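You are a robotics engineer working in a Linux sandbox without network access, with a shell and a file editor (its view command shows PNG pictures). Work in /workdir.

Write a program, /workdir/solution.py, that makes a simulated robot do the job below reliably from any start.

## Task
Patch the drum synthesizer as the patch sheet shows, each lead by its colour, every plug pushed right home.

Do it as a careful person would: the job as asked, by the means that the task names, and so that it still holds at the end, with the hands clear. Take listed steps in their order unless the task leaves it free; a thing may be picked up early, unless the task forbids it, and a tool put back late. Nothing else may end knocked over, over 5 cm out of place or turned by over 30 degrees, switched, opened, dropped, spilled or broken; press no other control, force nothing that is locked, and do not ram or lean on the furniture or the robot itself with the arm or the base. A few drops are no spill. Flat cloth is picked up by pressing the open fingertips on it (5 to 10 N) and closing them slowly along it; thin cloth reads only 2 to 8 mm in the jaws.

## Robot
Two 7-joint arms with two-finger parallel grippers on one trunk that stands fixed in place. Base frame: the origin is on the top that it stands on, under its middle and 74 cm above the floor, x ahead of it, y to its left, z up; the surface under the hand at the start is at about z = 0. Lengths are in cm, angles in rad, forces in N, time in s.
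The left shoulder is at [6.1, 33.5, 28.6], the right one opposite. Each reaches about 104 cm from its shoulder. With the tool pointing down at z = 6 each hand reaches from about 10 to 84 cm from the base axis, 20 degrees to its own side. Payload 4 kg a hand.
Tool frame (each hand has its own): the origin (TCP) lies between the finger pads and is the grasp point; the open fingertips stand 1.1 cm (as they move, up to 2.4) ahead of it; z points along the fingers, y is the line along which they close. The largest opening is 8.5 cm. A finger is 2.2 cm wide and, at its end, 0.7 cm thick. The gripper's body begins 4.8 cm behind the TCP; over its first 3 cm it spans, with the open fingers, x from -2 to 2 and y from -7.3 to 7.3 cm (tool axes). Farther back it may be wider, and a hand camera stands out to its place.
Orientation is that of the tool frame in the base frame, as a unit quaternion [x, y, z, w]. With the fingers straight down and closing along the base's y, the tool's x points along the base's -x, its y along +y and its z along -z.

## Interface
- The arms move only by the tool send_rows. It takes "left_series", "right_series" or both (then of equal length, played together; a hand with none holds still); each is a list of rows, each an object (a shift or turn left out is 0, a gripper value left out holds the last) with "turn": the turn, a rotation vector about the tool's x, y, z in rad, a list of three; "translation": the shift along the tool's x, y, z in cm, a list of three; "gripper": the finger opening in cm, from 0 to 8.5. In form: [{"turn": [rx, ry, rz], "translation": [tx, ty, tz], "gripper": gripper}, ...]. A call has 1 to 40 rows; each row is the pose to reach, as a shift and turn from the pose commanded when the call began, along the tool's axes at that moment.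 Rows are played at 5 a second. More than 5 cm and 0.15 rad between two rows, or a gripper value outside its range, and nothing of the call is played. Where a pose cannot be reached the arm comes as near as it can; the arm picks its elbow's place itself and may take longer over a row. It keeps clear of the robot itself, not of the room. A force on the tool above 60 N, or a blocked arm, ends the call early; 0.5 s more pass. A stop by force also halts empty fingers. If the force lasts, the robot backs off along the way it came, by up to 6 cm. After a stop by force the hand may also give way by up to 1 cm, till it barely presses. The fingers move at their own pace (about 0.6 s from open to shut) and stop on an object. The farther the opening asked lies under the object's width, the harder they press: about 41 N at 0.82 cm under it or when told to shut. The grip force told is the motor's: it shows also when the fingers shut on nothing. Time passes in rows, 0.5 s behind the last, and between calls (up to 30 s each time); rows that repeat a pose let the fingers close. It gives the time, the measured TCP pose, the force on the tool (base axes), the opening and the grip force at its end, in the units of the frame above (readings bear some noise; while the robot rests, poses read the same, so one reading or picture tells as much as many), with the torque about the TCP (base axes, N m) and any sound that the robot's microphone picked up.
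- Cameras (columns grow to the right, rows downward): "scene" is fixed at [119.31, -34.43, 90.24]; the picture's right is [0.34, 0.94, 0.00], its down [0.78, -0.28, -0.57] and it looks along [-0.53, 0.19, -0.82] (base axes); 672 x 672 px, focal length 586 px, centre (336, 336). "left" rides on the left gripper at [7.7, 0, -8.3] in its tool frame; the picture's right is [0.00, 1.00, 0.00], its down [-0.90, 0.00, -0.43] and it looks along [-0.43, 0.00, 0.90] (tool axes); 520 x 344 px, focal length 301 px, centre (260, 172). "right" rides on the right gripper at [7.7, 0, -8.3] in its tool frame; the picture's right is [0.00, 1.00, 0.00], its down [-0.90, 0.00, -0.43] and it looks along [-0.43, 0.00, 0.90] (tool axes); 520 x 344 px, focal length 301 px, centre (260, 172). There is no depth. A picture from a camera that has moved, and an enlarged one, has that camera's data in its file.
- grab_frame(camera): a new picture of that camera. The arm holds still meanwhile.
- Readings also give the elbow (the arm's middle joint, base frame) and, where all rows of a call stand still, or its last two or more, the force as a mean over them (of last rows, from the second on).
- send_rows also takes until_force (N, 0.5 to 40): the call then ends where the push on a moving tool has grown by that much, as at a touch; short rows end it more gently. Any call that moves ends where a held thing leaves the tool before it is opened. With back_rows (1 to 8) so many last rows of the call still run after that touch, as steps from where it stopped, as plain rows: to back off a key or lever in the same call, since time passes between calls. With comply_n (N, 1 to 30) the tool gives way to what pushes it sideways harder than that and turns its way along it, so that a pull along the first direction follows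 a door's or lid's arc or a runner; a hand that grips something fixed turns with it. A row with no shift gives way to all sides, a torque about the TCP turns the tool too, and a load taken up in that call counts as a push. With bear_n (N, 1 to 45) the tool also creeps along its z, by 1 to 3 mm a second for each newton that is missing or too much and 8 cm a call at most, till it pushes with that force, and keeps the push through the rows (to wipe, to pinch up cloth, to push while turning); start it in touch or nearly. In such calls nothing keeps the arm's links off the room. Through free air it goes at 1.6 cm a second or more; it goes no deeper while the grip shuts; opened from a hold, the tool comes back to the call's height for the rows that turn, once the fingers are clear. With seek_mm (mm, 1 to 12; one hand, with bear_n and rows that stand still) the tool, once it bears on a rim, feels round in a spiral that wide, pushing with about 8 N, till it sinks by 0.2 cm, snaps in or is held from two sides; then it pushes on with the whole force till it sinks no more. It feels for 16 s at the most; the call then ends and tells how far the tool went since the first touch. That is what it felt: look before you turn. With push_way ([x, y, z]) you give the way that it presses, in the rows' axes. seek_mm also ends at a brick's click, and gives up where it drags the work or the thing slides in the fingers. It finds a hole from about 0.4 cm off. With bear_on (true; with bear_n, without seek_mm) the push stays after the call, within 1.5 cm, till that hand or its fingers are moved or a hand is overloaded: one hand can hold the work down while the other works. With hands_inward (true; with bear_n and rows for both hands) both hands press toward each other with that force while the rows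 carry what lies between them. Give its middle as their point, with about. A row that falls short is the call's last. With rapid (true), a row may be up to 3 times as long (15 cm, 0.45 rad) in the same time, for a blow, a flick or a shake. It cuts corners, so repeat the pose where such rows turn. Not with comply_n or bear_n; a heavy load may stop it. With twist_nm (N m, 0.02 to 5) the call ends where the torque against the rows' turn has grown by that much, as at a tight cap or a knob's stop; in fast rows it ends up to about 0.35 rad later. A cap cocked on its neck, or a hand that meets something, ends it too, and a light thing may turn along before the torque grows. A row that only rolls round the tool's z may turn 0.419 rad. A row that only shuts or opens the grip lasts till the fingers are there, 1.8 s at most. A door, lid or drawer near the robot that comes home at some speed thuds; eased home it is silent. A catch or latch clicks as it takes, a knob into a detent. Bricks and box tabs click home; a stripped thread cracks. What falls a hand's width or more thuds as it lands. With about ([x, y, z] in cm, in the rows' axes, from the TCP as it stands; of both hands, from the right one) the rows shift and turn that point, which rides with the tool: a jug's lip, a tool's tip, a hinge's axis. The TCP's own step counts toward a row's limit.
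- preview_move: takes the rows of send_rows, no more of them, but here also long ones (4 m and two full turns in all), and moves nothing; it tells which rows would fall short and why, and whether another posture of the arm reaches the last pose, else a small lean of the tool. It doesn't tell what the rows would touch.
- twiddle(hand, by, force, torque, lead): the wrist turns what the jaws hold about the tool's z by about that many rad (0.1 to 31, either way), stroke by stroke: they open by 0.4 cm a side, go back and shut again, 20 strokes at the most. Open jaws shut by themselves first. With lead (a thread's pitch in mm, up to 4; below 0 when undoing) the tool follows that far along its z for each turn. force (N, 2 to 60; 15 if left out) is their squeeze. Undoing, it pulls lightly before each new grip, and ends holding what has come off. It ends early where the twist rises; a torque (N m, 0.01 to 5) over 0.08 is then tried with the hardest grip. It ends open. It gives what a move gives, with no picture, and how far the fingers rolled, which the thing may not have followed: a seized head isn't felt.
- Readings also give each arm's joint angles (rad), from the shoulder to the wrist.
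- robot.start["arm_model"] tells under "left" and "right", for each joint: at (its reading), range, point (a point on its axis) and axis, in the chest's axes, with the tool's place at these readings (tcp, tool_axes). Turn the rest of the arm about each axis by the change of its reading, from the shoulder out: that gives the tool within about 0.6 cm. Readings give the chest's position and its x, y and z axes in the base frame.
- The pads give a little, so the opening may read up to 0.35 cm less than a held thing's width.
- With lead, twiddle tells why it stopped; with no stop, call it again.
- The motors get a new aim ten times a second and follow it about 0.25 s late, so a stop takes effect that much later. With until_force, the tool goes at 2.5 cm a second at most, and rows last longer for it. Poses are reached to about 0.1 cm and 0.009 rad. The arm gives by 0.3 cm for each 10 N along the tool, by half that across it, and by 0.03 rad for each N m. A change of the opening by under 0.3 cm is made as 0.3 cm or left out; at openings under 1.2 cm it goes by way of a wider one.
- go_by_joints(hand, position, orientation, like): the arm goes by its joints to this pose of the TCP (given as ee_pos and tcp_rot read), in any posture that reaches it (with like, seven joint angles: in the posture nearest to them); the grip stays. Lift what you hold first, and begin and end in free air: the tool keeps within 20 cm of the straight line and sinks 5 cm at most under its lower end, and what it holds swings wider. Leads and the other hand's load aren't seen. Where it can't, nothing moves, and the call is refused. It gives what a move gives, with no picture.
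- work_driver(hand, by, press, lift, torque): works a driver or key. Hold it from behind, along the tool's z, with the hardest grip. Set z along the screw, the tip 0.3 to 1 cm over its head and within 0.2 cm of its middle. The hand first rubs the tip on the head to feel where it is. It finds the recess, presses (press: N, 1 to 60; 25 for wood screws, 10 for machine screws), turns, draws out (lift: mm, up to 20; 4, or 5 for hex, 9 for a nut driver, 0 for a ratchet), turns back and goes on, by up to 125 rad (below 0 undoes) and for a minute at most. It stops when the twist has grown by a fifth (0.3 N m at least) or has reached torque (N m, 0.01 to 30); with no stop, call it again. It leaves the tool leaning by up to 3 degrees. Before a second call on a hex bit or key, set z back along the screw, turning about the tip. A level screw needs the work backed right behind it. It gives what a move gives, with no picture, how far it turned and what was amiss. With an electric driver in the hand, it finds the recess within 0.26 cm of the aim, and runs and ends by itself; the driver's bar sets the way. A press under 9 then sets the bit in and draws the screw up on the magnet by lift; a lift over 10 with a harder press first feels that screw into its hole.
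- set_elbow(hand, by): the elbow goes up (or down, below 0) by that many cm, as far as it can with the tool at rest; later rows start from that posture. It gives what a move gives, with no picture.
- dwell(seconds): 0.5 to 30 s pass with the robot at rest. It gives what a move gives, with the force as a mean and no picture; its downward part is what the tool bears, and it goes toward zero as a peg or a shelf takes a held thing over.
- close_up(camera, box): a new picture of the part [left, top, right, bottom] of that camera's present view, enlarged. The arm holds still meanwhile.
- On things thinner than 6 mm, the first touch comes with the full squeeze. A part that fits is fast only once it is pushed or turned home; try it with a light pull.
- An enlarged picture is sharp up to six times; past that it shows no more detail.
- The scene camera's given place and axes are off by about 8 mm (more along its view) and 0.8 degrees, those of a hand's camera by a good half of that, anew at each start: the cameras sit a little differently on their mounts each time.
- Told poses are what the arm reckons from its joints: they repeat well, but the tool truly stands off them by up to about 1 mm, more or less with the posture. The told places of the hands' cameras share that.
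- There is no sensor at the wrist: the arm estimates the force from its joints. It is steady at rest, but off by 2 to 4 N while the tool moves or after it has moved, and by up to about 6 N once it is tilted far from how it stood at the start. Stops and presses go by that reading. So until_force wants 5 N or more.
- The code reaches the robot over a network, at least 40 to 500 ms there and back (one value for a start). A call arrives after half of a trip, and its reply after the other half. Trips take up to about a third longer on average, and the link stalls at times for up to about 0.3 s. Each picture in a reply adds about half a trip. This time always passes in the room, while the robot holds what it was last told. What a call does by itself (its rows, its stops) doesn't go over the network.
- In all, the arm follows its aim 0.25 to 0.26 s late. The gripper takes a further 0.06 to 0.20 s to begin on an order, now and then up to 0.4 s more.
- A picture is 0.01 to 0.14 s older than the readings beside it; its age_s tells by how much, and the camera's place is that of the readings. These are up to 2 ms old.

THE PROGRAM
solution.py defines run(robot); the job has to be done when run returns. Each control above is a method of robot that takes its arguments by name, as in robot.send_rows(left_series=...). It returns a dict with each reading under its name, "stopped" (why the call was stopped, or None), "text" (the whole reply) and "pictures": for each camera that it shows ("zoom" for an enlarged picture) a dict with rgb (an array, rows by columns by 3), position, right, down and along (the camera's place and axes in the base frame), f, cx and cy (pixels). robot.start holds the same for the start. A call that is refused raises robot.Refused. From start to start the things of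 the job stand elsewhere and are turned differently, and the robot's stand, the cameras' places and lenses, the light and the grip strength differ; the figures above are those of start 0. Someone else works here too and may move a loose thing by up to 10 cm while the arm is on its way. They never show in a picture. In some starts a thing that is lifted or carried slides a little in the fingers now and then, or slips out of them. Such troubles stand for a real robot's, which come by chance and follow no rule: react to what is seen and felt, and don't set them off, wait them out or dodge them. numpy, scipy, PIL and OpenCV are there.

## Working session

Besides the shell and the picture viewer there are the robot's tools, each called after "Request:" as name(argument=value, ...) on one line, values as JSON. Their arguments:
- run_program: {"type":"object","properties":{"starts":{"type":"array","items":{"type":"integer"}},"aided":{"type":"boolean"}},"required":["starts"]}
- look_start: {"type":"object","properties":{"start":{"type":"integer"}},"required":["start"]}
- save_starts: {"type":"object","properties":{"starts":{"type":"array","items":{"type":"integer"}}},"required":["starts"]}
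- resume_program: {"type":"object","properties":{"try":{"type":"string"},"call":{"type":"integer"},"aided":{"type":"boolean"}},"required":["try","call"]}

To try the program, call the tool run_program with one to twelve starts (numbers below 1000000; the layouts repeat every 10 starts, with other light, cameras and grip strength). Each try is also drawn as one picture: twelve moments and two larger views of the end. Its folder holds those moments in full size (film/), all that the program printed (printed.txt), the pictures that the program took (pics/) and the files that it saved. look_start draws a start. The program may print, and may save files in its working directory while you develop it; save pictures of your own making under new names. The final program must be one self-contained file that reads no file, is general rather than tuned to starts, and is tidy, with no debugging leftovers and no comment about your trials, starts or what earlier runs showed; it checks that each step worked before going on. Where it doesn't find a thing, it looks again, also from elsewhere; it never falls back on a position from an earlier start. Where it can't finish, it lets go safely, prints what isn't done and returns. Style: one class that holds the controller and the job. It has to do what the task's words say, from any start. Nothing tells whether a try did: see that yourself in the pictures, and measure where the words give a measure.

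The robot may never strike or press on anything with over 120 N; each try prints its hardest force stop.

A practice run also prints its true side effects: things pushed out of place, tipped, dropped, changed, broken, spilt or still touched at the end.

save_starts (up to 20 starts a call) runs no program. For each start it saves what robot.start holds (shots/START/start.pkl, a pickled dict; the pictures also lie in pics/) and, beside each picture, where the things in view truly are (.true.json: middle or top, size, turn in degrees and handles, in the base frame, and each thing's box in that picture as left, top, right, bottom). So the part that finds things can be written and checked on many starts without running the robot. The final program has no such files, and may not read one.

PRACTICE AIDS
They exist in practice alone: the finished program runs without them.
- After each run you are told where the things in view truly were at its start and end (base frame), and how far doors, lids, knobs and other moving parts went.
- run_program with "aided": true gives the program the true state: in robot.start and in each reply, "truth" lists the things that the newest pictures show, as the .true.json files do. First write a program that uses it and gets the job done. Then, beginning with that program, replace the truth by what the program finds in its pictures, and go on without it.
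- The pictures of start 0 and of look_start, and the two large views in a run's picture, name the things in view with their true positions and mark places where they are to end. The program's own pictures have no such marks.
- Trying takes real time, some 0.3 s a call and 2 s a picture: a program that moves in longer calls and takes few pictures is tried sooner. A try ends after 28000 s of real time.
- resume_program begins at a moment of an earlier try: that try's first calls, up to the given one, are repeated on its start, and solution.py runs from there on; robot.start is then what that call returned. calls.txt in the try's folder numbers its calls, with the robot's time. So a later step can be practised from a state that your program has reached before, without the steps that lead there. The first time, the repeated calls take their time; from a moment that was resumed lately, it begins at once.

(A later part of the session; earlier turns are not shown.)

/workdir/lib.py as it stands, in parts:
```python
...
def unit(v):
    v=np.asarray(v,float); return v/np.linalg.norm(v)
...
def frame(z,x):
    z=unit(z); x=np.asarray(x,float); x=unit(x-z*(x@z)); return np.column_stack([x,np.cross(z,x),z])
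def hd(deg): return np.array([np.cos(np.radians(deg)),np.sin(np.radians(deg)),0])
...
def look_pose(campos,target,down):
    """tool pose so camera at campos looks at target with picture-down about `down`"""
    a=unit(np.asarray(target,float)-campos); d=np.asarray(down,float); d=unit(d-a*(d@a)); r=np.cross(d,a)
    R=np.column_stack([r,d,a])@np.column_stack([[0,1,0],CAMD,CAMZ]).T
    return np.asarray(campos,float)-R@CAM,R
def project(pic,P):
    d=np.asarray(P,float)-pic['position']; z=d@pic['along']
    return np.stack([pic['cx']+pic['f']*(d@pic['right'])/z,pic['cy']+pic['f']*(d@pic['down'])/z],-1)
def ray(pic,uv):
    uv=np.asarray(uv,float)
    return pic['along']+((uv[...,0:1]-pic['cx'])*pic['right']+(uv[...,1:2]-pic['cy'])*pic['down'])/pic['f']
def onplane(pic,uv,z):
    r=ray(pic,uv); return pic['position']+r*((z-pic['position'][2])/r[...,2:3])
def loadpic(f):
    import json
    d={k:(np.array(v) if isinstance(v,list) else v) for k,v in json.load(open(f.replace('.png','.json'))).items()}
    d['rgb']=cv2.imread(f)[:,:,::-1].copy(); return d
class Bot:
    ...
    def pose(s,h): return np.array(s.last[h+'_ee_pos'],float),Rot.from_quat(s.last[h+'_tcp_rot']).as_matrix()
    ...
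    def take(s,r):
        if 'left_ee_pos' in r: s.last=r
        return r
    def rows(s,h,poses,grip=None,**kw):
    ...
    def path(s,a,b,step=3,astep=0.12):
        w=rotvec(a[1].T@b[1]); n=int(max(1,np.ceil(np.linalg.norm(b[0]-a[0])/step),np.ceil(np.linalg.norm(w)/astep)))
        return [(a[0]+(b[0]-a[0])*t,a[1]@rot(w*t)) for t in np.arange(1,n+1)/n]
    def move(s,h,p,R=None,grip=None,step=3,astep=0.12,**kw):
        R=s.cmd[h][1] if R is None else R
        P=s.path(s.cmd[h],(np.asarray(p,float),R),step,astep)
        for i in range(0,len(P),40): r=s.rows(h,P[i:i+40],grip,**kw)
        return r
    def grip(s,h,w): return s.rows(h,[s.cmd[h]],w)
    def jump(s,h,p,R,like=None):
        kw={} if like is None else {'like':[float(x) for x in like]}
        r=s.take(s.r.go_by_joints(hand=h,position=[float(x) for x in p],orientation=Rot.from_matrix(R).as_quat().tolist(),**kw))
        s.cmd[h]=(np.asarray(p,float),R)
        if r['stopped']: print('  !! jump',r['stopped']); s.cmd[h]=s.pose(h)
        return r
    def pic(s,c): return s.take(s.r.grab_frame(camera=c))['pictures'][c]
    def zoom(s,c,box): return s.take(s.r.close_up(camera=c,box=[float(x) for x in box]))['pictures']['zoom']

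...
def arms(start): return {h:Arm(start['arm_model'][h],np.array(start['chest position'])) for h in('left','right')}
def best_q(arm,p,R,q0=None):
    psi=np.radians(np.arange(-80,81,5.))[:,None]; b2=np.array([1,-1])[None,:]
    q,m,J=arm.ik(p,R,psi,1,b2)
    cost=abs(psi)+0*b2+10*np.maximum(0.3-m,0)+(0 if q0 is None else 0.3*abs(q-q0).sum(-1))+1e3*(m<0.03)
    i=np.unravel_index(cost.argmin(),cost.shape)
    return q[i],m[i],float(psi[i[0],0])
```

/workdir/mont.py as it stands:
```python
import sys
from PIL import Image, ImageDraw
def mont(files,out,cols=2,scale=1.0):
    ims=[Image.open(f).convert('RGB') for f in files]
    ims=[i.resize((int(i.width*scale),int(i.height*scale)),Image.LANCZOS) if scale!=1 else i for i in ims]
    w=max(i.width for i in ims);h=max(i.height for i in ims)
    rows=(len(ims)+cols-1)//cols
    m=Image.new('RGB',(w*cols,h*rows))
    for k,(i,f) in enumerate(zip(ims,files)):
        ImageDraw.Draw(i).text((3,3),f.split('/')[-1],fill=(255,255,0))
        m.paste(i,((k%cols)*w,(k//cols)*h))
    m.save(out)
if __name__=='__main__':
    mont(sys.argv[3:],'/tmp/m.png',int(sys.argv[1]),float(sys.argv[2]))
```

View /tmp/m.png

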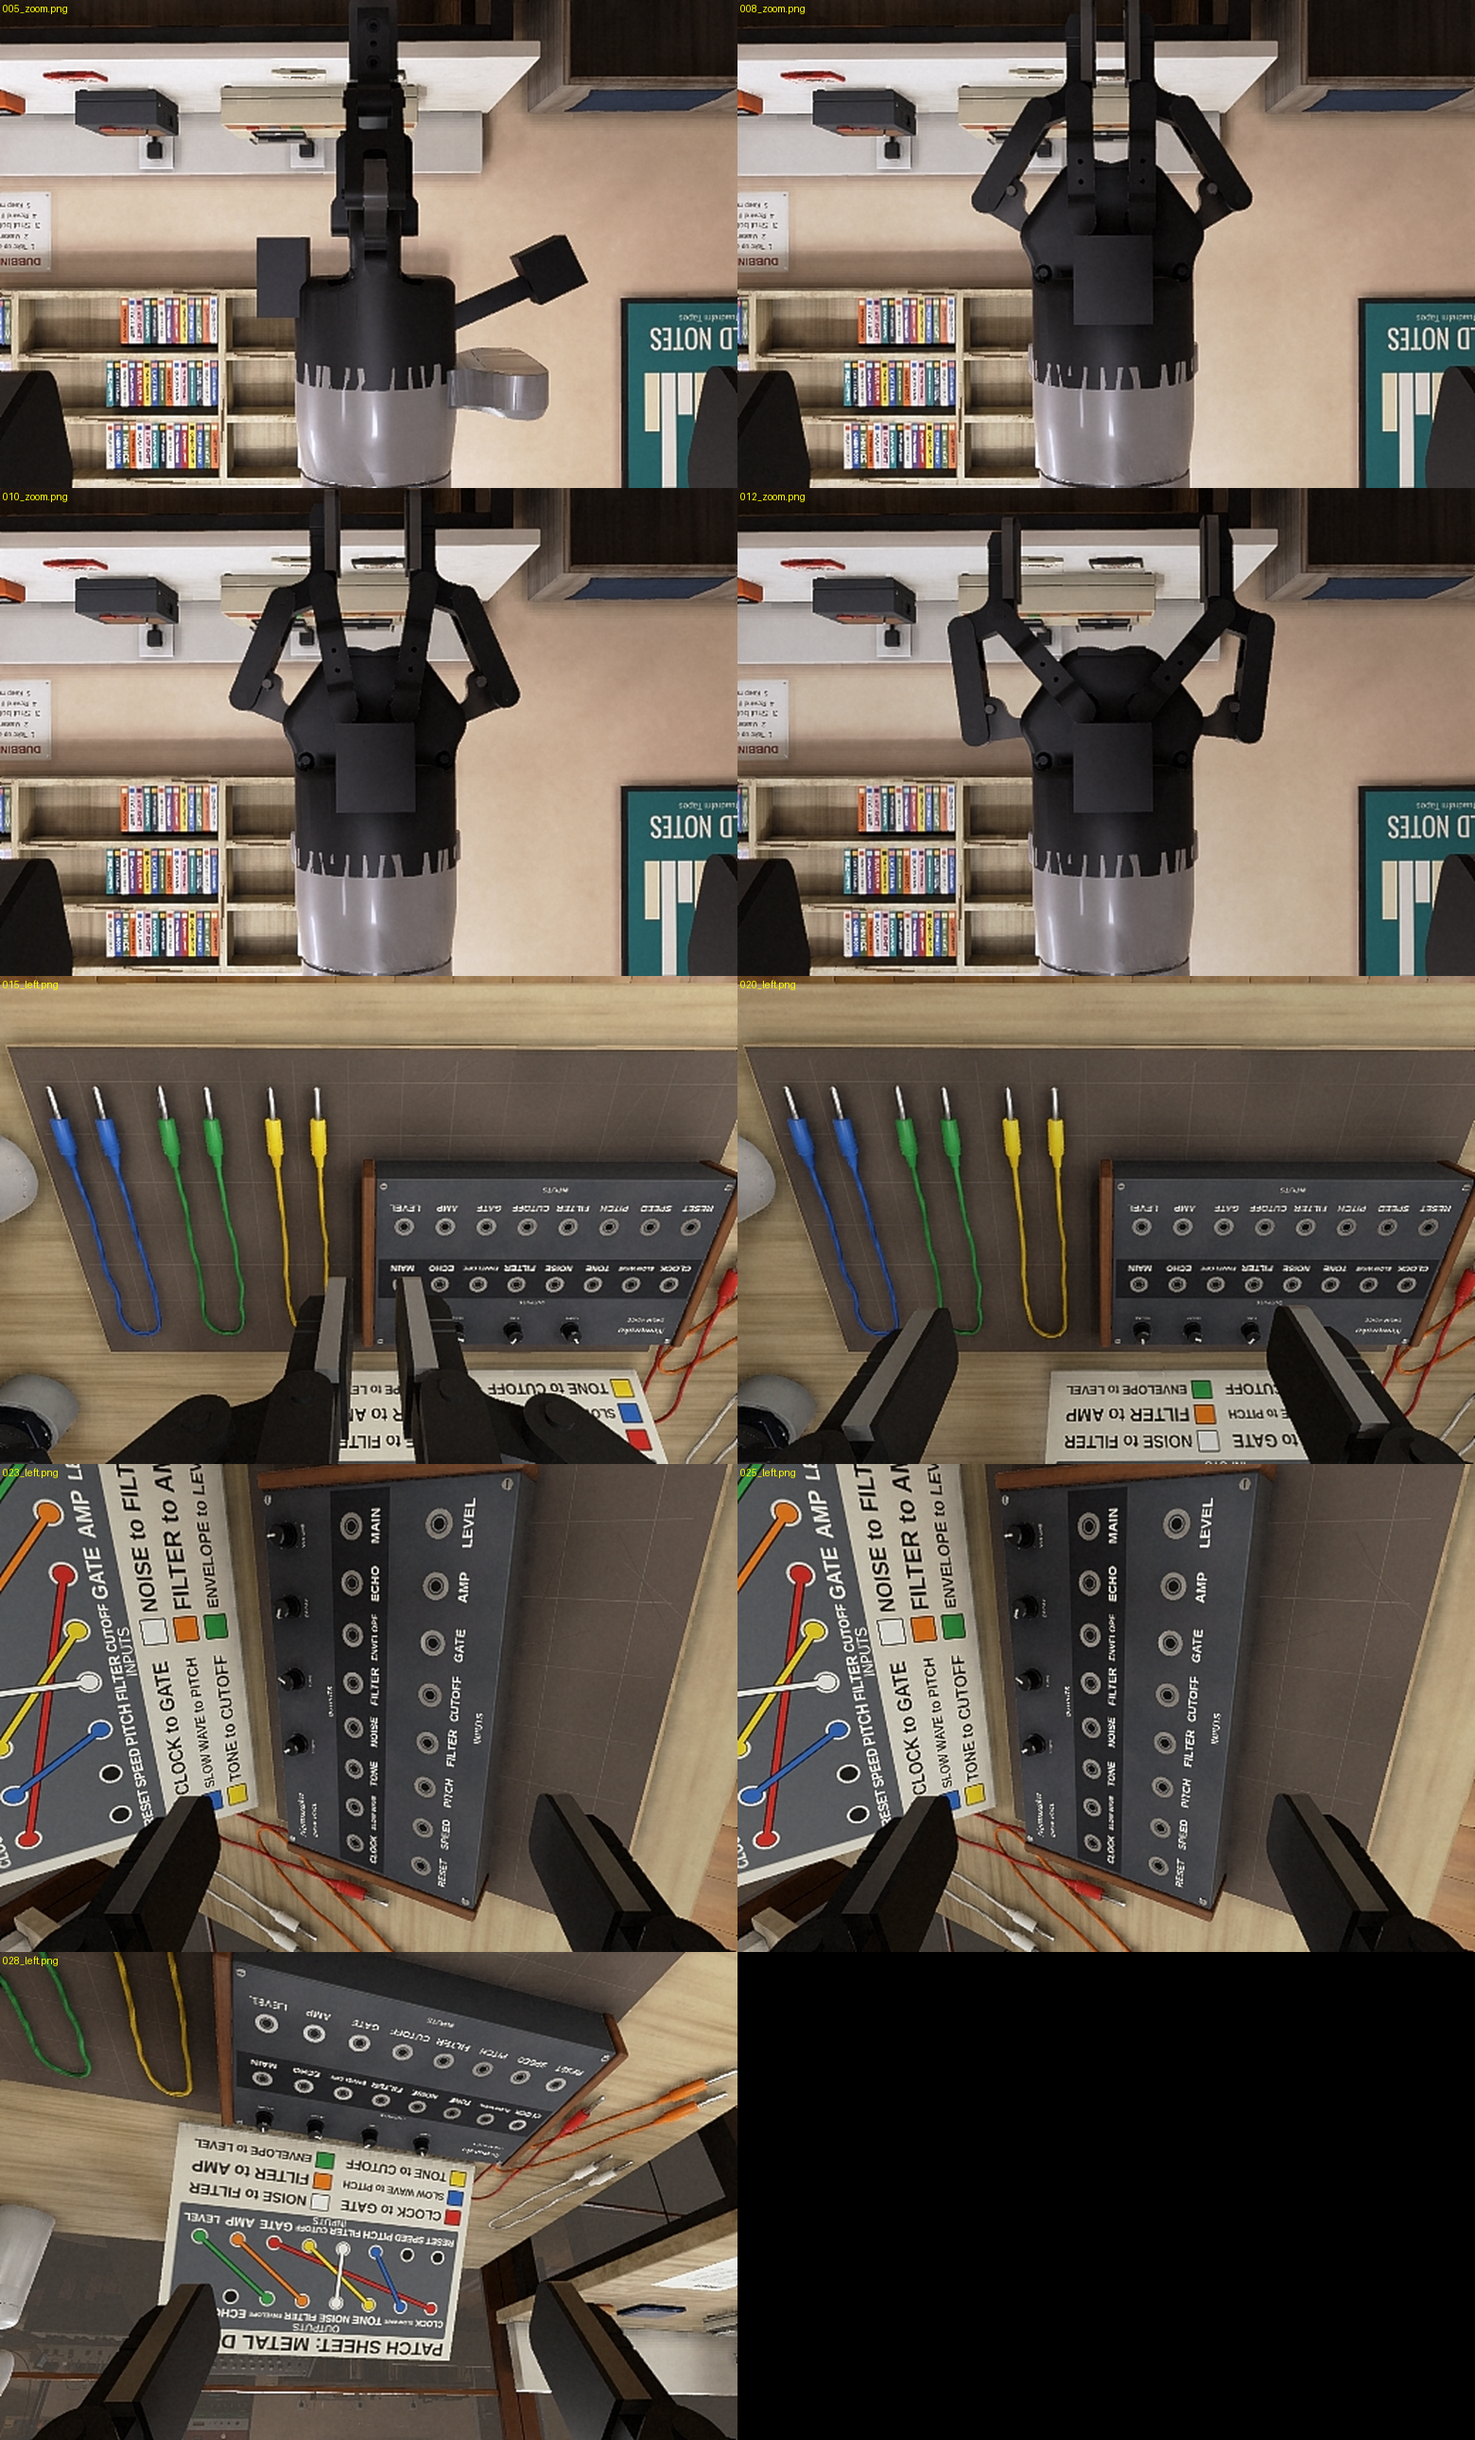

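```bash
cd /workdir && cat > t2.py <<'E'
from lib import *
from scipy.optimize import least_squares
k=1560/1490/1.5
def m(pts,col,row): return np.array(pts)*k-[col*520,row*344]
D='runs/005_start1/pics/'
p20,p23,p28=[loadpic(D+f) for f in('020_left.png','023_left.png','028_left.png')]
sc=loadpic('runs/003_start1/pics/003_zoom.png')
def tri(obs):
    A=np.zeros((3,3));b=np.zeros(3)
    for p,uv in obs:
        r=unit(ray(p,uv));M=np.eye(3)-np.outer(r,r);A+=M;b+=M@p['position']
    X=np.linalg.solve(A,b); return X,[np.round(project(p,X)-uv,1).tolist() for p,uv in obs]
N={'MAIN':((1150,1297),(354,1541),(264,2098)),'LEVEL':((1153,1239),(443,1539),(268,2042)),'CLOCK':((1420,1297),(358,1861),(522,2146)),'RESET':((1442,1239),(425,1884),(562,2104)),
'screwMAIN':((1129,1355),(270,1515),(241,2144)),'screwLEVEL':((1132,1198),(512,1499),(243,1992)),'knob':((1154,1352),(281,1550),(267,2146))}
for n,(a,b,c) in N.items(): print(n,tri([(p20,m(a,1,2)),(p23,m(b,0,3)),(p28,m(c,0,4))]))
s1=loadpic('shots/1/pics/000_scene.png')
for n,(a,c) in {'top far':((200,52),(455,2383)),'bot far':((210,231),(480,2184)),'bot near':((457,234),(181,2144)),'d clock':((228,101),(435,2331)),'d reset':((230,146),(442,2280)),'d level':((441,157),(202,2258)),'d echo':((414,111),(233,2319))}.items():
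    print(n,tri([(s1,np.array(a,float)),(p28,m(c,0,4))]))
for z in (5,5.5,6):
    print(onplane(sc,np.array([(185,982-672),(587,1008-672),(165,1141-672),(573,1168-672),(155,804-672),(99,1240-672),(110,784-672),(48,1253-672),(430,857-672),(588,868-672)],float),z)[:,:2].T)
z=loadpic('runs/003_start1/pics/004_zoom.png')
print(onplane(z,np.array([(1069,903),(968,903),(850,903),(808,903),(900,877),(900,929),(1020,892),(1020,913),(750,894),(750,910)],float)-672,1.75).T)
E
python3 t2.py
```

```text
MAIN (array([48.08 , 23.561,  6.751]), [[-1.6, -0.3], [0.7, 1.6], [0.5, 1.0]])
LEVEL (array([48.132, 30.045,  6.825]), [[-1.6, -0.7], [0.2, 1.4], [0.8, 1.3]])
CLOCK (array([75.097, 23.272,  6.475]), [[-1.6, 0.1], [0.1, 1.0], [0.5, 0.1]])
RESET (array([75.392, 29.678,  6.204]), [[-1.6, -0.3], [-0.3, 1.1], [0.3, 0.1]])
screwMAIN (array([46.11 , 16.705,  7.295]), [[-1.3, -0.3], [0.8, 1.3], [0.4, 0.9]])
screwLEVEL (array([46.183, 34.133,  7.075]), [[-1.2, -0.4], [0.2, 1.6], [0.4, 1.0]])
knob (array([48.65 , 17.755,  7.816]), [[-1.3, -1.4], [-0.5, 2.2], [-0.3, 0.8]])
top far (array([79.286, -8.848, 26.487]), [[-4.3, 1.9], [-3.2, 0.5]])
bot far (array([78.379,  8.537,  1.644]), [[0.1, -0.0], [0.1, -0.0]])
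bot near (array([36.936,  5.668,  0.452]), [[-4.0, -1.2], [-4.1, -1.2]])
d clock (array([75.195, -5.081, 19.762]), [[-3.0, 1.2], [-2.3, 0.4]])
d reset (array([75.128, -0.98 , 13.22 ]), [[-2.7, 1.2], [-2.2, 0.4]])
d level (array([41.196, -1.589, 12.98 ]), [[-4.3, -0.7], [-3.9, -0.5]])
d echo (array([46.155, -5.333, 19.808]), [[-3.9, -0.3], [-3.3, -0.1]])
[[74.081 58.578 74.156 58.655 76.039 76.208 77.891 78.059 65.114 58.945]
 [23.037 23.131 29.548 29.651 15.639 33.632 14.895 34.264 17.213 17.289]]
[[74.003 58.556 74.078 58.633 75.953 76.122 77.799 77.966 65.068 58.922]
 [23.235 23.328 29.722 29.824 15.864 33.792 15.123 34.421 17.432 17.508]]
[[73.925 58.534 74.    58.61  75.868 76.037 77.707 77.874 65.023 58.898]
 [23.432 23.526 29.897 29.998 16.088 33.951 15.35  34.578 17.651 17.726]]
[[39.986 39.978 39.969 39.965 39.262 40.695 39.68  40.258 39.713 40.154]
 [41.66  38.677 35.192 33.951 36.769 36.565 40.243 40.184 32.286 32.202]
 [ 1.75   1.75   1.75   1.75   1.75   1.75   1.75   1.75   1.75   1.75 ]]
```

```bash
cd /workdir && cat > solution.py <<'E'
import sys; sys.path.insert(0,'/workdir')
from lib import *
def run(robot):
    b=Bot(robot); A=arms(robot.start)
    def go(h,p,R):
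        q,m,_=best_q(A[h],p,R,b.q(h))
        try: r=b.jump(h,p,R,q); print('went',q,b.q(h),r['time_s'])
        except robot.Refused as e: print('refused',e,q,m)
    def truth(col):
        r=b.take(robot.grab_frame(camera='scene'))
        for t in r['truth']:
            if col in t['name'] or 'drum' in t['name']: print('   ',{k:v for k,v in t.items()})
    def show(tag,r): print(tag,r['stopped'],r['time_s'],r['left_ee_pos'],r['left_wrist_force'],r['left_gripper_width'],r['left_gripper_force'],[(k,v) for k,v in r.items() if not k.startswith(('left','right','chest')) and k not in('text','truth','pictures','stopped','time_s')])
    go('right',np.array([30,-30,45.]),frame(-Z,[-1,0,0]))
    h='left'
    b.move(h,[50,39,15],frame(-Z,[-1,0,0]),grip=1.3)
    b.move(h,[50,39,5])
    show('touch mat',b.move(h,[50,39,2.5],step=0.15,until_force=6))
    b.move(h,[50,39,15]); b.move(h,[50,26.8,15]);b.move(h,[50,26.8,10.5])
    show('touch panel',b.move(h,[50,26.8,7.5],step=0.15,until_force=6))
    b.move(h,[50,26.8,25])
    th=np.radians(50); a=np.array([0,1.,0]); R=frame(np.sin(th)*a-np.cos(th)*Z,Z)
    g=np.array([35.9,37.9,1.75])-1.1*a
    d=0.55; gl=np.array([-1.1+d*np.sin(th)+0*np.cos(th),0,2.4-d*np.cos(th)])
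    gl=gl+R.T@a*(d/np.tan(th)-d*np.tan(th))*0.5
    print('gl',gl)
    p=g-R@gl
    go(h,p+[0,0,15],R); b.grip(h,2.6); b.pic(h)
    b.move(h,p+[0,0,2]); b.pic(h)
    show('down',b.move(h,p,step=0.3,until_force=8))
    show('shut',b.grip(h,0.3)); b.pic(h)
    b.move(h,p+[0,0,5],step=1);b.pic(h); truth('yellow')
    b.move(h,p+[0,0,20],step=2); truth('yellow')
    be=np.pi/2-th; hh=hd(10); R2=frame(np.sin(be)*hh-np.cos(be)*Z,-hh)
    J=np.array([61.4+1.5*3.86,23.5,6.6])
    p2=J+Z*4.9-R2@gl
    b.move(h,p2+[-10,8,12],R2,step=1.5,astep=0.08); print(b.q(h)); truth('yellow'); b.pic(h)
    b.move(h,p2+[0,0,1.5],R2,step=1.5); truth('yellow'); b.pic(h); b.zoom(h,[195,130,325,216])
    show('seek',b.rows(h,[b.cmd[h]]*3,bear_n=25,seek_mm=5,push_way=(R2.T@-Z).tolist())); print(b.last['text']); print(b.cmd[h][0]-p2)
    b.pic(h); truth('yellow')
    b.grip(h,2.6); b.move(h,b.cmd[h][0]-6*R2[:,2],step=1); b.pic(h)
    b.move(h,b.cmd[h][0]+[-20,10,15]); b.pic(h); truth('yellow')
    b.zoom('scene',[170,200,620,480])
E
```

```text
(no output)
```

Request:
run_program(starts=[1], aided=true)

```text
start 1: the program ran to its end; ended at 76 s after 39 calls; force stops 0; side effects: none; picture: runs/006_start1/film.png
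truly, at the start (base frame, cm): red jack lead middle [84.6, 5.4, 0.4]; red jack plug middle [86.9, 20.2, 0.7], turned 179.0 degrees; red jack plug middle [82.7, 20.2, 0.7], turned 179.0 degrees; blue jack lead middle [17.9, 23.2, 1.4]; blue jack plug middle [20.1, 38.0, 1.8], turned 180.0 degrees; blue jack plug middle [15.9, 38.0, 1.8], turned 180.0 degrees; yellow jack lead middle [37.9, 23.0, 1.4]; yellow jack plug middle [40.1, 37.9, 1.8], turned 180.0 degrees; yellow jack plug middle [35.9, 37.9, 1.8], turned 180.0 degrees; white jack lead middle [96.4, -5.0, 0.3]; white jack plug middle [100.9, 9.3, 0.7], turned 171.0 degrees; white jack plug middle [96.8, 10.0, 0.7], turned 171.0 degrees; orange jack lead middle [89.7, 13.9, 0.3]; orange jack plug middle [98.7, 24.9, 0.7], turned 153.0 degrees; orange jack plug middle [96.0, 28.3, 0.7], turned 149.0 degrees; green jack lead middle [27.9, 23.1, 1.4]
truly, at the end (base frame, cm): red jack lead middle [84.6, 5.4, 0.4]; red jack plug middle [86.9, 20.2, 0.7], turned 179.0 degrees; red jack plug middle [82.7, 20.2, 0.7], turned 179.0 degrees; blue jack lead middle [17.9, 23.2, 1.4]; blue jack plug middle [20.1, 38.0, 1.8], turned 180.0 degrees; blue jack plug middle [15.9, 38.0, 1.8], turned 180.0 degrees; yellow jack lead middle [54.0, 22.8, 9.3]; yellow jack plug middle [41.8, 38.2, 2.0], turned 4.0 degrees; yellow jack plug middle [67.1, 23.4, 7.5], turned -80.0 degrees; white jack lead middle [96.4, -5.0, 0.3]; white jack plug middle [100.9, 9.3, 0.7], turned 171.0 degrees; white jack plug middle [96.8, 10.0, 0.7], turned 171.0 degrees; orange jack lead middle [89.7, 13.9, 0.3]; orange jack plug middle [98.7, 24.9, 0.7], turned 153.0 degrees; orange jack plug middle [96.0, 28.3, 0.7], turned 149.0 degrees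; green jack lead middle [27.9, 23.1, 1.4]
eft hand): it sank and bears again, or is held from two sides; the commanded pose is now the measured one 64.3 [65.2, 22.98, 9.26] [0.3, 2.6, -0.3] 1.32 32.8 [('the left tool went since the first touch', [-0.15, -0.08, -2.16]), ('the right upper arm leant on something, up to 5 N', ''), ('heard', 'snap'), ('stops so far', 1), ('stopped in row 3 (left hand)', 'it sank and bears again, or is held from two sides; the commanded pose is now the measured one')]
time_s: 64.3
left_ee_pos: [65.2, 22.98, 9.26]
left_tcp_rot: [-0.081, 0.912, 0.035, 0.4]
left_wrist_force: [0.3, 2.6, -0.3]
left_mean force: [-2.46, 1.87, 6.83]
left_ft_torque: [-0.09, 0.04, -0.18]
left_gripper_width: 1.32
left_gripper_force: 32.8
left_joint angles: [0.442, 0.74, 0.113, 2.047, -0.745, -0.49, -2.896]
left_elbow: [31.88, 21.4, 59.59]
right_ee_pos: [35.38, -22.01, 39.22]
right_tcp_rot: [-0.009, 0.998, 0.049, -0.047]
right_wrist_force: [0.1, -0.3, 0.1]
right_mean force: [0.51, -0.78, 0.24]
right_ft_torque: [0.01, 0.08, 0.17]
right_gripper_width: 8.53
right_gripper_force: 0.0
right_joint angles: [-0.901, 0.309, -1.51, 1.524, 0.175, 1.62, 2.557]
right_elbow: [12.72, -43.29, 68.9]
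left joints allow a turn about the tool's z of: [6.283, -1.745]
the left tool went since the first touch: [-0.15, -0.08, -2.16]
the right upper arm leant on something, up to 5 N
chest position: [0.02, -0.01, 28.6]
chest axes: [[1.0, 0.0, 0.0], [0.0, 1.0, 0.0], [0.0, 0.0, 1.0]]
heard: snap
stops so far: 1
stopped in row 3 (left hand): it sank and bears again, or is held from two sides; the commanded pose is now the measured one
[-0.183 -0.201 -3.274]
    {'name': 'yellow jack lead', 'centre': [54.0, 22.8, 9.3], 'corners': [[43.8, 27.6, 6.7], [66.1, 20.1, 10.6], [68.1, 22.2, 13.4], [42.1, 34.7, 2.5]], 'top_z': 13.6}
    {'name': 'yellow jack plug', 'centre': [41.8, 38.2, 2.0], 'size': [1.3, 1.3, 7.6], 'yaw': 4.0, 'tilt': 81, 'foot_top_z': [0.7, 3.2]}
    {'name': 'yellow jack plug', 'centre': [67.1, 23.4, 7.5], 'size': [1.3, 1.3, 7.6], 'yaw': -80.0, 'tilt': 0, 'foot_top_z': [3.7, 11.3]}
    {'name': 'yellow jack lead', 'centre': [54.0, 22.8, 9.3], 'corners': [[43.8, 27.6, 6.7], [66.1, 20.1, 10.6], [68.1, 22.2, 13.4], [42.1, 34.7, 2.5]], 'top_z': 13.6}
    {'name': 'yellow jack plug', 'centre': [41.8, 38.2, 2.0], 'size': [1.3, 1.3, 7.6], 'yaw': 4.0, 'tilt': 81, 'foot_top_z': [0.7, 3.2]}
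    {'name': 'yellow jack plug', 'centre': [67.1, 23.4, 7.5], 'size': [1.3, 1.3, 7.6], 'yaw': -80.0, 'tilt': 0, 'foot_top_z': [3.7, 11.3]}
```

```bash
cd /workdir && head -30 runs/006_start1/printed.txt | cut -c1-400; ls runs/006_start1/pics/*.png | xargs -n1 basename | tr '\n' ' '; python3 mont.py 3 1 $(ls runs/006_start1/pics/*.png | tail -n +4 | grep -v scene | head -n -1)
```

```text
  !! jump stopped (right hand): the arm was blocked (upper arm on something outside); the commanded pose is now the measured one
went [-1.81   0.262 -2.242  1.525  0.209  1.777  2.735] [-0.904  0.309 -1.513  1.525  0.175  1.62   2.559] 4.8
touch mat stopped in row 14 (left hand): the force on the tool changed by as much as was asked; the commanded pose now lies on the row's line, as far along as the tool got 12.9 [49.97, 38.98, 3.5] [1.2, -0.6, 2.6] 1.32 0.2 [('stops so far', 1), ('stopped in row 14 (left hand)', "the force on the tool changed by as much as was asked; the commanded pose now lies on the row's line, as far along as th
touch panel stopped in row 12 (left hand): the force on the tool changed by as much as was asked; the commanded pose now lies on the row's line, as far along as the tool got 21.6 [50.05, 26.76, 9.12] [1.6, 1.0, 2.4] 1.32 0.1 [('stops so far', 1), ('stopped in row 12 (left hand)', "the force on the tool changed by as much as was asked; the commanded pose now lies on the row's line, as far along as 
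gl [-0.741  0.     1.972]
went [ 0.608  0.504  0.     2.097  0.728  1.239 -2.678] [ 0.625  0.504  0.026  2.098  0.723  1.229 -2.669] 28.4
down None 35.6 [35.93, 35.79, 3.58] [-1.7, 1.0, -1.0] 2.64 0.1 [('stops so far', 1)]
shut None 37.4 [35.93, 35.78, 3.61] [-1.6, 0.8, -0.7] 1.32 32.9 [('stops so far', 1)]
    {'name': 'yellow jack lead', 'centre': [38.0, 23.2, 2.7], 'corners': [[35.8, 34.3, 6.7], [36.8, 13.3, 1.5], [39.4, 13.3, 1.3], [40.1, 34.3, 1.8]], 'top_z': 6.7}
    {'name': 'yellow jack plug', 'centre': [40.1, 37.9, 1.8], 'size': [1.3, 1.3, 7.6], 'yaw': 180.0, 'tilt': 90, 'foot_top_z': [1.1, 2.5]}
    {'name': 'yellow jack plug', 'centre': [35.8, 37.9, 6.7], 'size': [1.3, 1.3, 7.6], 'yaw': 180.0, 'tilt': 90, 'foot_top_z': [6.1, 7.4]}
    {'name': 'yellow jack lead', 'centre': [36.2, 24.5, 10.3], 'corners': [[32.2, 16.3, 9.6], [33.8, 16.1, 7.9], [40.8, 34.3, 1.8], [35.8, 34.3, 21.7]], 'top_z': 21.7}
    {'name': 'yellow jack plug', 'centre': [40.9, 37.9, 1.8], 'size': [1.3, 1.3, 7.6], 'yaw': 180.0, 'tilt': 90, 'foot_top_z': [0.9, 2.7]}
    {'name': 'yellow jack plug', 'centre': [35.8, 37.9, 21.7], 'size': [1.3, 1.3, 7.6], 'yaw': 180.0, 'tilt': 90, 'foot_top_z': [21.0, 22.4]}
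[ 1.051  0.269  1.08   2.176 -0.529  0.173 -2.892]
    {'name': 'yellow jack lead', 'centre': [50.5, 26.2, 16.1], 'corners': [[42.5, 34.7, 2.5], [48.3, 20.1, 16.5], [59.1, 28.1, 26.4], [42.5, 34.7, 2.5]], 'top_z': 28.5}
    {'name': 'yellow jack plug', 'centre': [41.9, 38.2, 1.9], 'size': [1.3, 1.3, 7.6], 'yaw': 19.0, 'tilt': 81, 'foot_top_z': [0.4, 3.4]}
    {'name': 'yellow jack plug', 'centre': [57.1, 31.5, 22.4], 'size': [1.3, 1.3, 7.6], 'yaw': -80.0, 'tilt': 3, 'foot_top_z': [18.6, 26.2]}
    {'name': 'yellow jack lead', 'centre': [54.2, 23.2, 11.1], 'corners': [[43.8, 27.6, 6.7], [66.7, 20.1, 14.7], [68.4, 22.2, 17.7], [42.1, 34.7, 2.5]], 'top_z': 17.9}
    {'name': 'yellow jack plug', 'centre': [41.8, 38.2, 2.0], 'size': [1.3, 1.3, 7.6], 'yaw': 4.0, 'tilt': 81, 'foot_top_z': [0.7, 3.2]}
    {'name': 'yellow jack plug', 'centre': [67.1, 23.5, 11.9], 'size': [1.3, 1.3, 7.6], 'yaw': -80.0, 'tilt': 3, 'foot_top_z': [8.1, 15.7]}
seek stopped in row 3 (left hand): it sank and bears again, or is held from two sides; the commanded pose is now the measured one 64.3 [65.2, 22.98, 9.26] [0.3, 2.6, -0.3] 1.32 32.8 [('the left tool went since the first touch', [-0.15, -0.08, -2.16]), ('the right upper arm leant on something, up to 5 N', ''), ('heard', 'snap'), ('stops so far', 1), ('stopped in row 3 (left hand)', 'it sank and bea
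time_s: 64.3
left_ee_pos: [65.2, 22.98, 9.26]
left_tcp_rot: [-0.081, 0.912, 0.035, 0.4]
left_wrist_force: [0.3, 2.6, -0.3]
left_mean force: [-2.46, 1.87, 6.83]
left_ft_torque: [-0.09, 0.04, -0.18]
left_gripper_width: 1.32
left_gripper_force: 32.8
000_left.png 000_right.png 000_scene.png 017_left.png 019_left.png 023_left.png 025_left.png 027_scene.png 029_scene.png 032_scene.png 033_left.png 035_scene.png 036_left.png 037_zoom.png 040_left.png 041_scene.png 044_left.png 047_left.png 048_scene.png 049_zoom.png 
```

View /tmp/m.png

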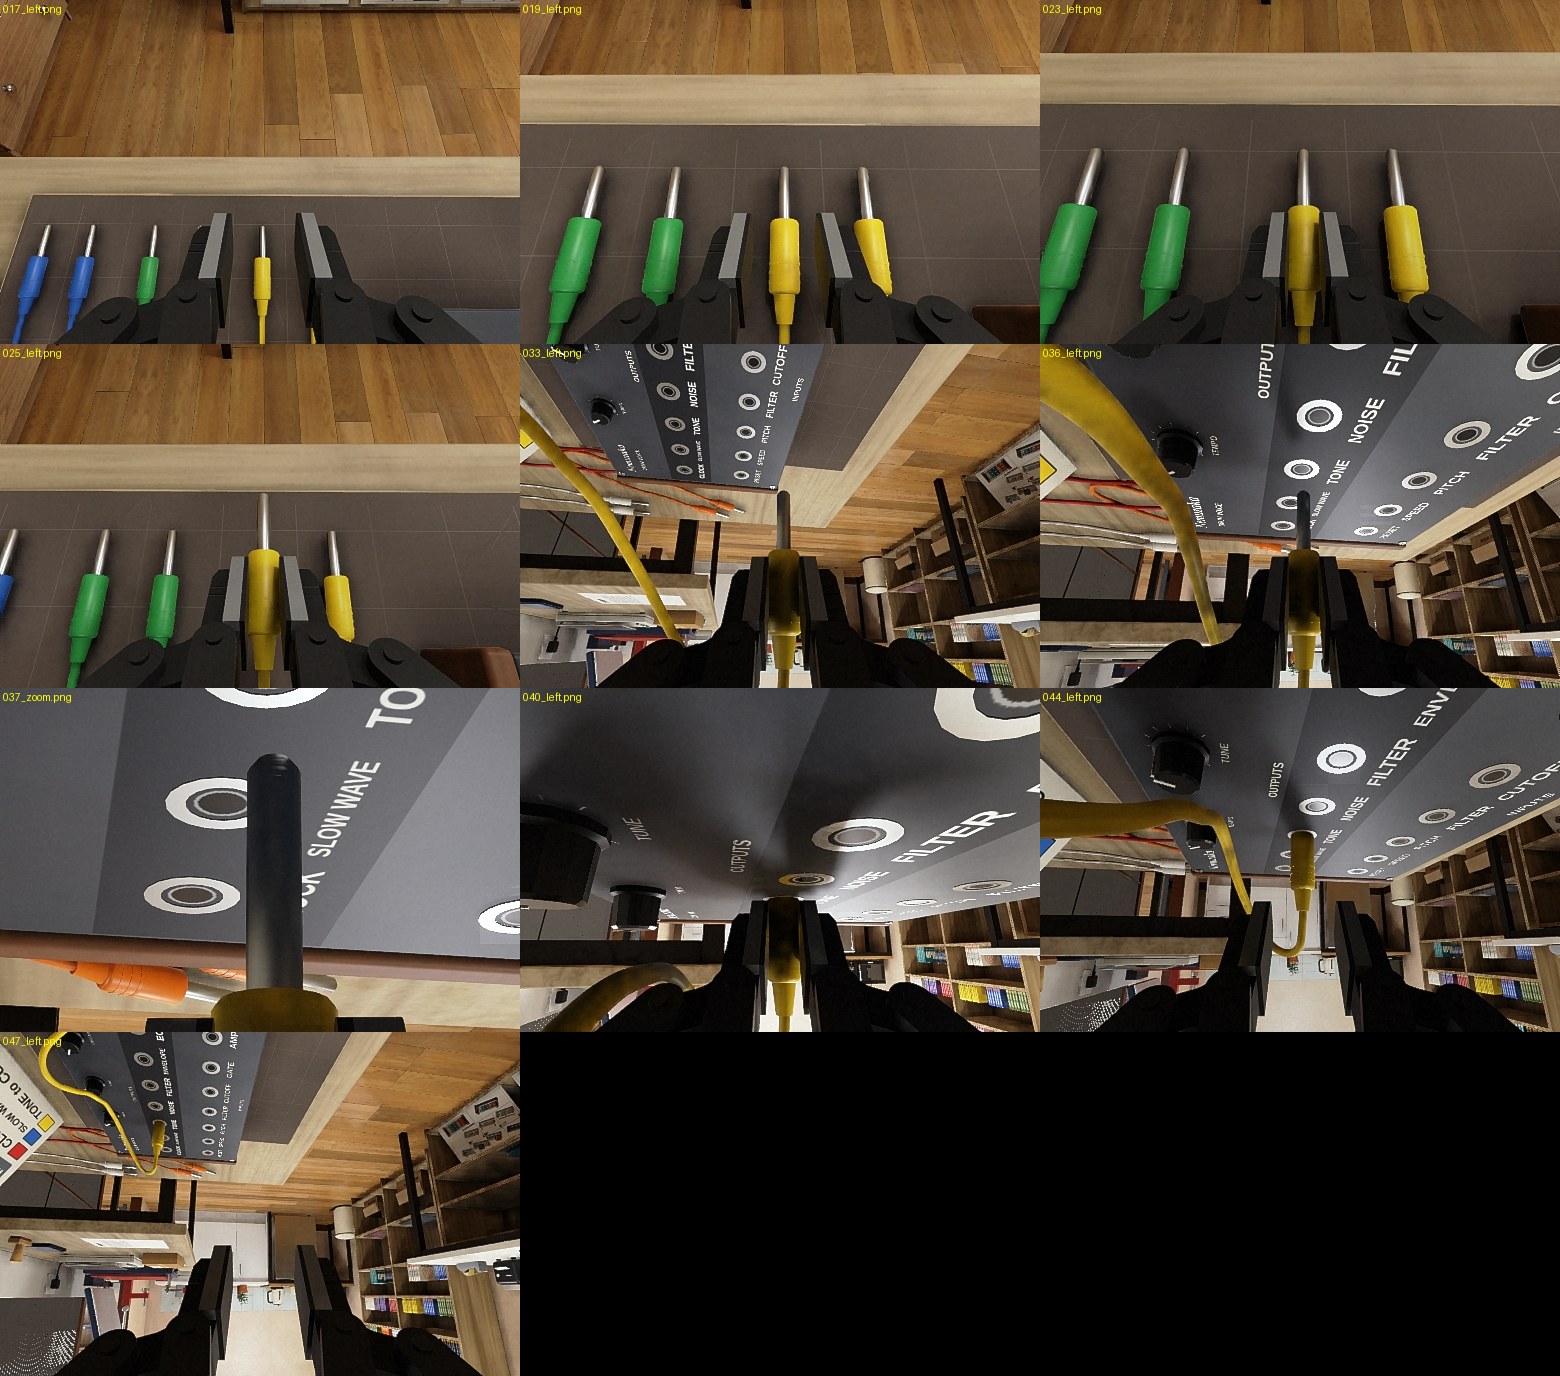

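View /workdir/runs/006_start1/film.png

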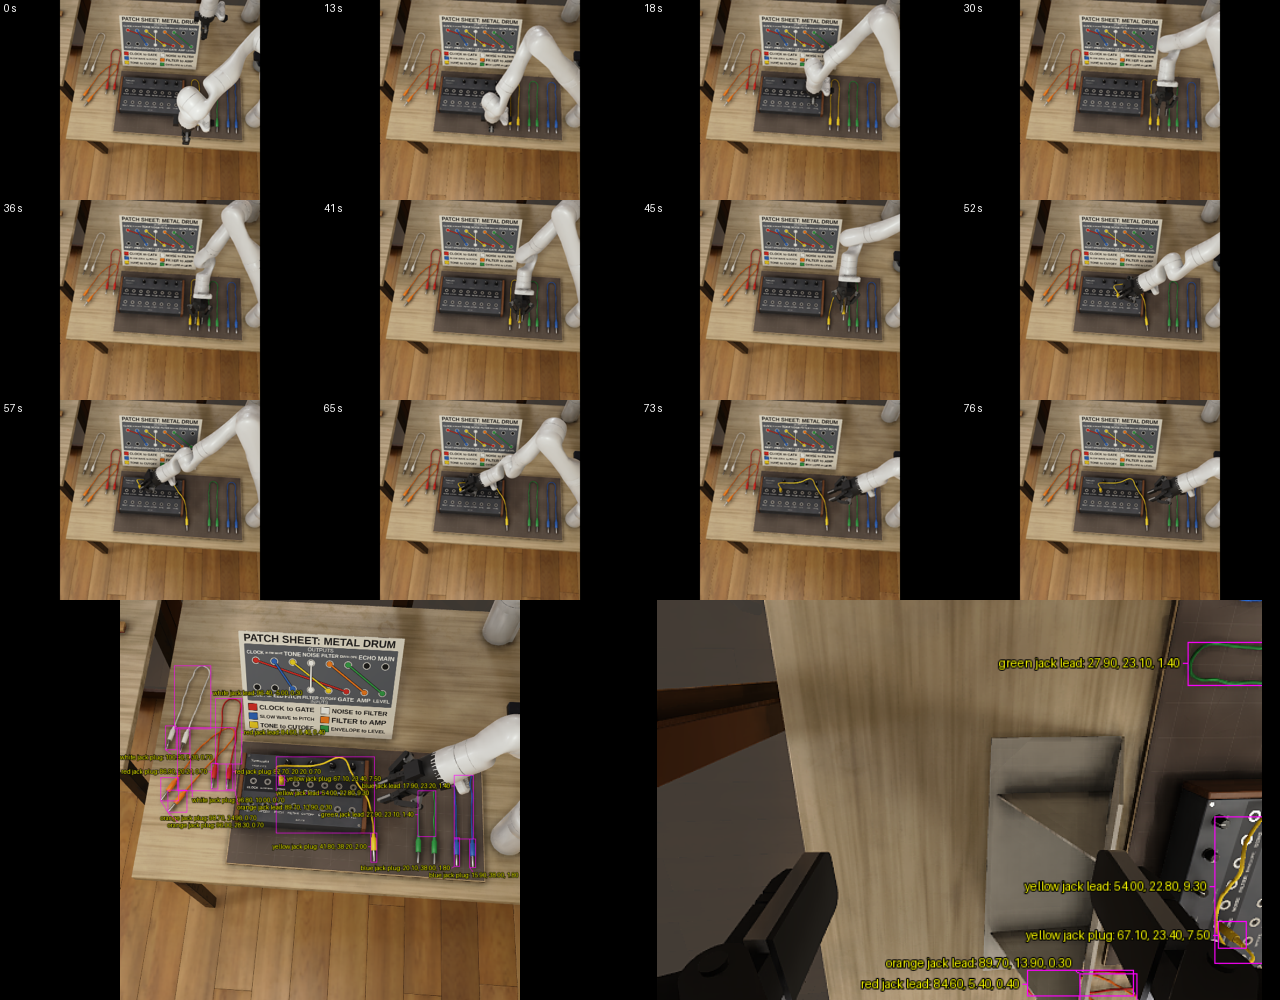

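```bash
cd /workdir
cat > solution.py <<'E'
import sys,time; sys.path.insert(0,'/workdir')
from lib import *
def run(robot):
    T0=time.time()
    b=Bot(robot); A=arms(robot.start)
    def go(h,p,R):
        q,m,_=best_q(A[h],p,R,b.q(h))
        try: r=b.jump(h,p,R,q); print('went',q,b.q(h),r['time_s'])
        except robot.Refused as e: print('refused',e,q,m)
    def truth(col,tag=''):
        r=b.take(robot.grab_frame(camera='scene'))
        print(tag,r['time_s'],round(time.time()-T0),[(t['centre'],t['yaw'],t['tilt']) for t in r['truth'] if col+' jack plug' in t['name']])
    def show(tag,r): print(tag,(r['stopped'] or '')[:60],r['time_s'],r['left_ee_pos'],r['left_wrist_force'],r['left_gripper_width'],r['left_gripper_force'],r.get('heard'))
    h='left'
    b.move('left',[45,30,38],frame(-Z,[0,1,0]),grip=1.3)
    p,R=look_pose(np.array([45,0,40.]),[45,30,40],Z)
    go('right',p,R); b.zoom('right',[195,110,345,210]); print(b.pose('left'))
    b.move('left',[45,30,38],frame(-Z,[-1,0,0]),grip=1.3); b.zoom('right',[195,110,345,210]);print(b.pose('left'))
    go('right',np.array([35,-25,40.]),frame(-Z,[-1,0,0]))
    def gpose(g,a,th,d=0.55):
        th=np.radians(th); R=frame(np.sin(th)*a-np.cos(th)*Z,a)
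        c=np.array([-1.1,0,2.4]); up=R.T@Z; al=R.T@a
        s=np.clip(d*(1/np.tan(max(th,1e-3))-np.tan(th))*0.5,-1.1,1.1)
        gl=c+up*d+al*s
        return g-R@gl,R,gl
    a=hd(90); g=np.array([35.9,37.9,1.75])-1.5*a
    p,R,gl=gpose(g,a,0); go(h,p+[0,0,12],R); b.grip(h,2.8); b.move(h,p+Z); b.move(h,p,step=0.3); show('shut',b.grip(h,0.0)); truth('yellow','held')
    b.move(h,p+[0,0,55],step=2); truth('yellow','hang'); truth('yellow'); truth('yellow');  truth('yellow')
    a=hd(0); p,R,gl=gpose(np.array([68,42,56.]),a,40)
    b.move(h,p,R,step=1.5,astep=0.08); truth('yellow','carried'); truth('yellow'); truth('yellow');  truth('yellow')
    p,R,gl=gpose(np.array([56,42,36.]),a,20); b.move(h,p,R,step=1.5,astep=0.08); truth('yellow','lay')
    p,R,gl=gpose(np.array([44,42,5.]),a,0); b.move(h,p,R,step=1.5,astep=0.08); truth('yellow','lay')
    g=np.array([48,42,1.75]); p,R,gl=gpose(g,a,0); b.move(h,p+Z,R,step=1.5); show('down',b.move(h,p-0.3*Z,step=0.1,until_force=5)); b.move(h,p); truth('yellow','down'); b.pic(h)
    b.grip(h,1.7); truth('yellow','caged'); b.pic(h)
    b.rows(h,[gpose(g,a,t)[:2] for t in np.arange(5,61,5)]); truth('yellow','pitched');b.pic(h)
    show('shut',b.grip(h,0)); truth('yellow','regrip')
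    p,R,gl=gpose(g+8*Z,a,60); b.move(h,p); truth('yellow','lifted'); b.pic(h)
    be=np.radians(30); hh=hd(-20); R2=frame(np.sin(be)*hh-np.cos(be)*Z,-hh)
    J=np.array([67.15,23.4,6.7]); p2=J+Z*5.3-R2@gl
    b.move(h,p2+[-4,6,8],R2,step=1.5,astep=0.08); print(b.q(h))
    b.move(h,p2+[0,0,0.7],R2,step=1.5); truth('yellow','hover'); b.pic(h)
    show('push',b.move(h,p2+[0,0,-3.3],R2,step=0.3,until_force=6)); truth('yellow','touch')
    show('bear',b.rows(h,[b.cmd[h]]*10,bear_n=20,push_way=(R2.T@-Z).tolist())); print(b.cmd[h][0]-p2, b.last.get('left_mean force'))
    b.pic(h); truth('yellow','home')
    b.grip(h,2.2); b.move(h,b.cmd[h][0]-7*R2[:,2],step=1); b.pic(h)
    b.move(h,b.cmd[h][0]+[-20,10,15]); b.pic(h); truth('yellow','end')
    b.zoom('scene',[170,200,620,480])
E
```

```text
(no output)
```

Request:
run_program(starts=[1], aided=true)

```text
start 1: the program crashed; ended at 37 s after 12 calls; force stops 0; side effects: ps yellow b is still touched; picture: runs/007_start1/film.png
truly, at the start (base frame, cm): red jack lead middle [84.6, 5.4, 0.4]; red jack plug middle [86.9, 20.2, 0.7], turned 179.0 degrees; red jack plug middle [82.7, 20.2, 0.7], turned 179.0 degrees; blue jack lead middle [17.9, 23.2, 1.4]; blue jack plug middle [20.1, 38.0, 1.8], turned 180.0 degrees; blue jack plug middle [15.9, 38.0, 1.8], turned 180.0 degrees; yellow jack lead middle [37.9, 23.0, 1.4]; yellow jack plug middle [40.1, 37.9, 1.8], turned 180.0 degrees; yellow jack plug middle [35.9, 37.9, 1.8], turned 180.0 degrees; white jack lead middle [96.4, -5.0, 0.3]; white jack plug middle [100.9, 9.3, 0.7], turned 171.0 degrees; white jack plug middle [96.8, 10.0, 0.7], turned 171.0 degrees; orange jack lead middle [89.7, 13.9, 0.3]; orange jack plug middle [98.7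, 24.9, 0.7], turned 153.0 degrees; orange jack plug middle [96.0, 28.3, 0.7], turned 149.0 degrees; green jack lead middle [27.9, 23.1, 1.4]
truly, at the end (base frame, cm): red jack lead middle [84.6, 5.4, 0.4]; red jack plug middle [86.9, 20.2, 0.7], turned 179.0 degrees; red jack plug middle [82.7, 20.2, 0.7], turned 179.0 degrees; blue jack lead middle [17.9, 23.2, 1.4]; blue jack plug middle [20.1, 38.0, 1.8], turned 180.0 degrees; blue jack plug middle [15.9, 38.0, 1.8], turned 180.0 degrees; yellow jack lead middle [37.9, 23.0, 1.4]; yellow jack plug middle [40.1, 37.9, 1.8], turned 180.0 degrees; yellow jack plug middle [35.8, 37.9, 1.8], turned 180.0 degrees; white jack lead middle [96.4, -5.0, 0.3]; white jack plug middle [100.9, 9.3, 0.7], turned 171.0 degrees; white jack plug middle [96.8, 10.0, 0.7], turned 171.0 degrees; orange jack lead middle [89.7, 13.9, 0.3]; orange jack plug middle [98.7, 24.9, 0.7], turned 153.0 degrees; orange jack plug middle [96.0, 28.3, 0.7], turned 149.0 degrees; green jack lead middle [27.9, 23.1, 1.4]
went [ 0.385  0.314  0.     1.645  1.883 -1.074  1.791] [ 0.344  0.318 -0.052  1.639  1.899 -1.065  1.784] 11.7
(array([45.02, 30.03, 38.01]), array([[ 0.   ,  1.   ,  0.   ],
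       [ 1.   ,  0.   , -0.003],
       [-0.003,  0.   , -1.   ]]))
(array([45.04, 29.94, 38.03]), array([[-1.   ,  0.002,  0.002],
       [ 0.002,  1.   ,  0.002],
       [-0.002,  0.002, -1.   ]]))
went [ 1.652  0.455  2.056  1.62   2.737 -1.732  0.381] [ 1.646  0.459  2.058  1.62   2.73  -1.737  0.391] 23.1
went [ 0.45   0.237  0.68   2.207 -0.216  0.761 -1.197] [ 0.445  0.237  0.677  2.204 -0.22   0.764 -1.192] 29.4
shut  36.0 [35.89, 36.39, 3.66] [-0.5, -0.1, -1.1] 1.32 33.4 None
Traceback (most recent call last):
  File "solution.py", line 27, in run
    p,R,gl=gpose(g,a,0); go(h,p+[0,0,12],R); b.grip(h,2.8); b.move(h,p+Z); b.move(h,p,step=0.3); show('shut',b.grip(h,0.0)); truth('yellow','held')
                                                                                                                             ~~~~~^^^^^^^^^^^^^^^^^
  File "solution.py", line 12, in truth
    print(tag,r['time_s'],round(time.time()-T0),[(t['centre'],t['yaw'],t['tilt']) for t in r['truth'] if col+' jack plug' in t['name']])
              ~^^^^^^^^^^
KeyError: 'time_s'
```

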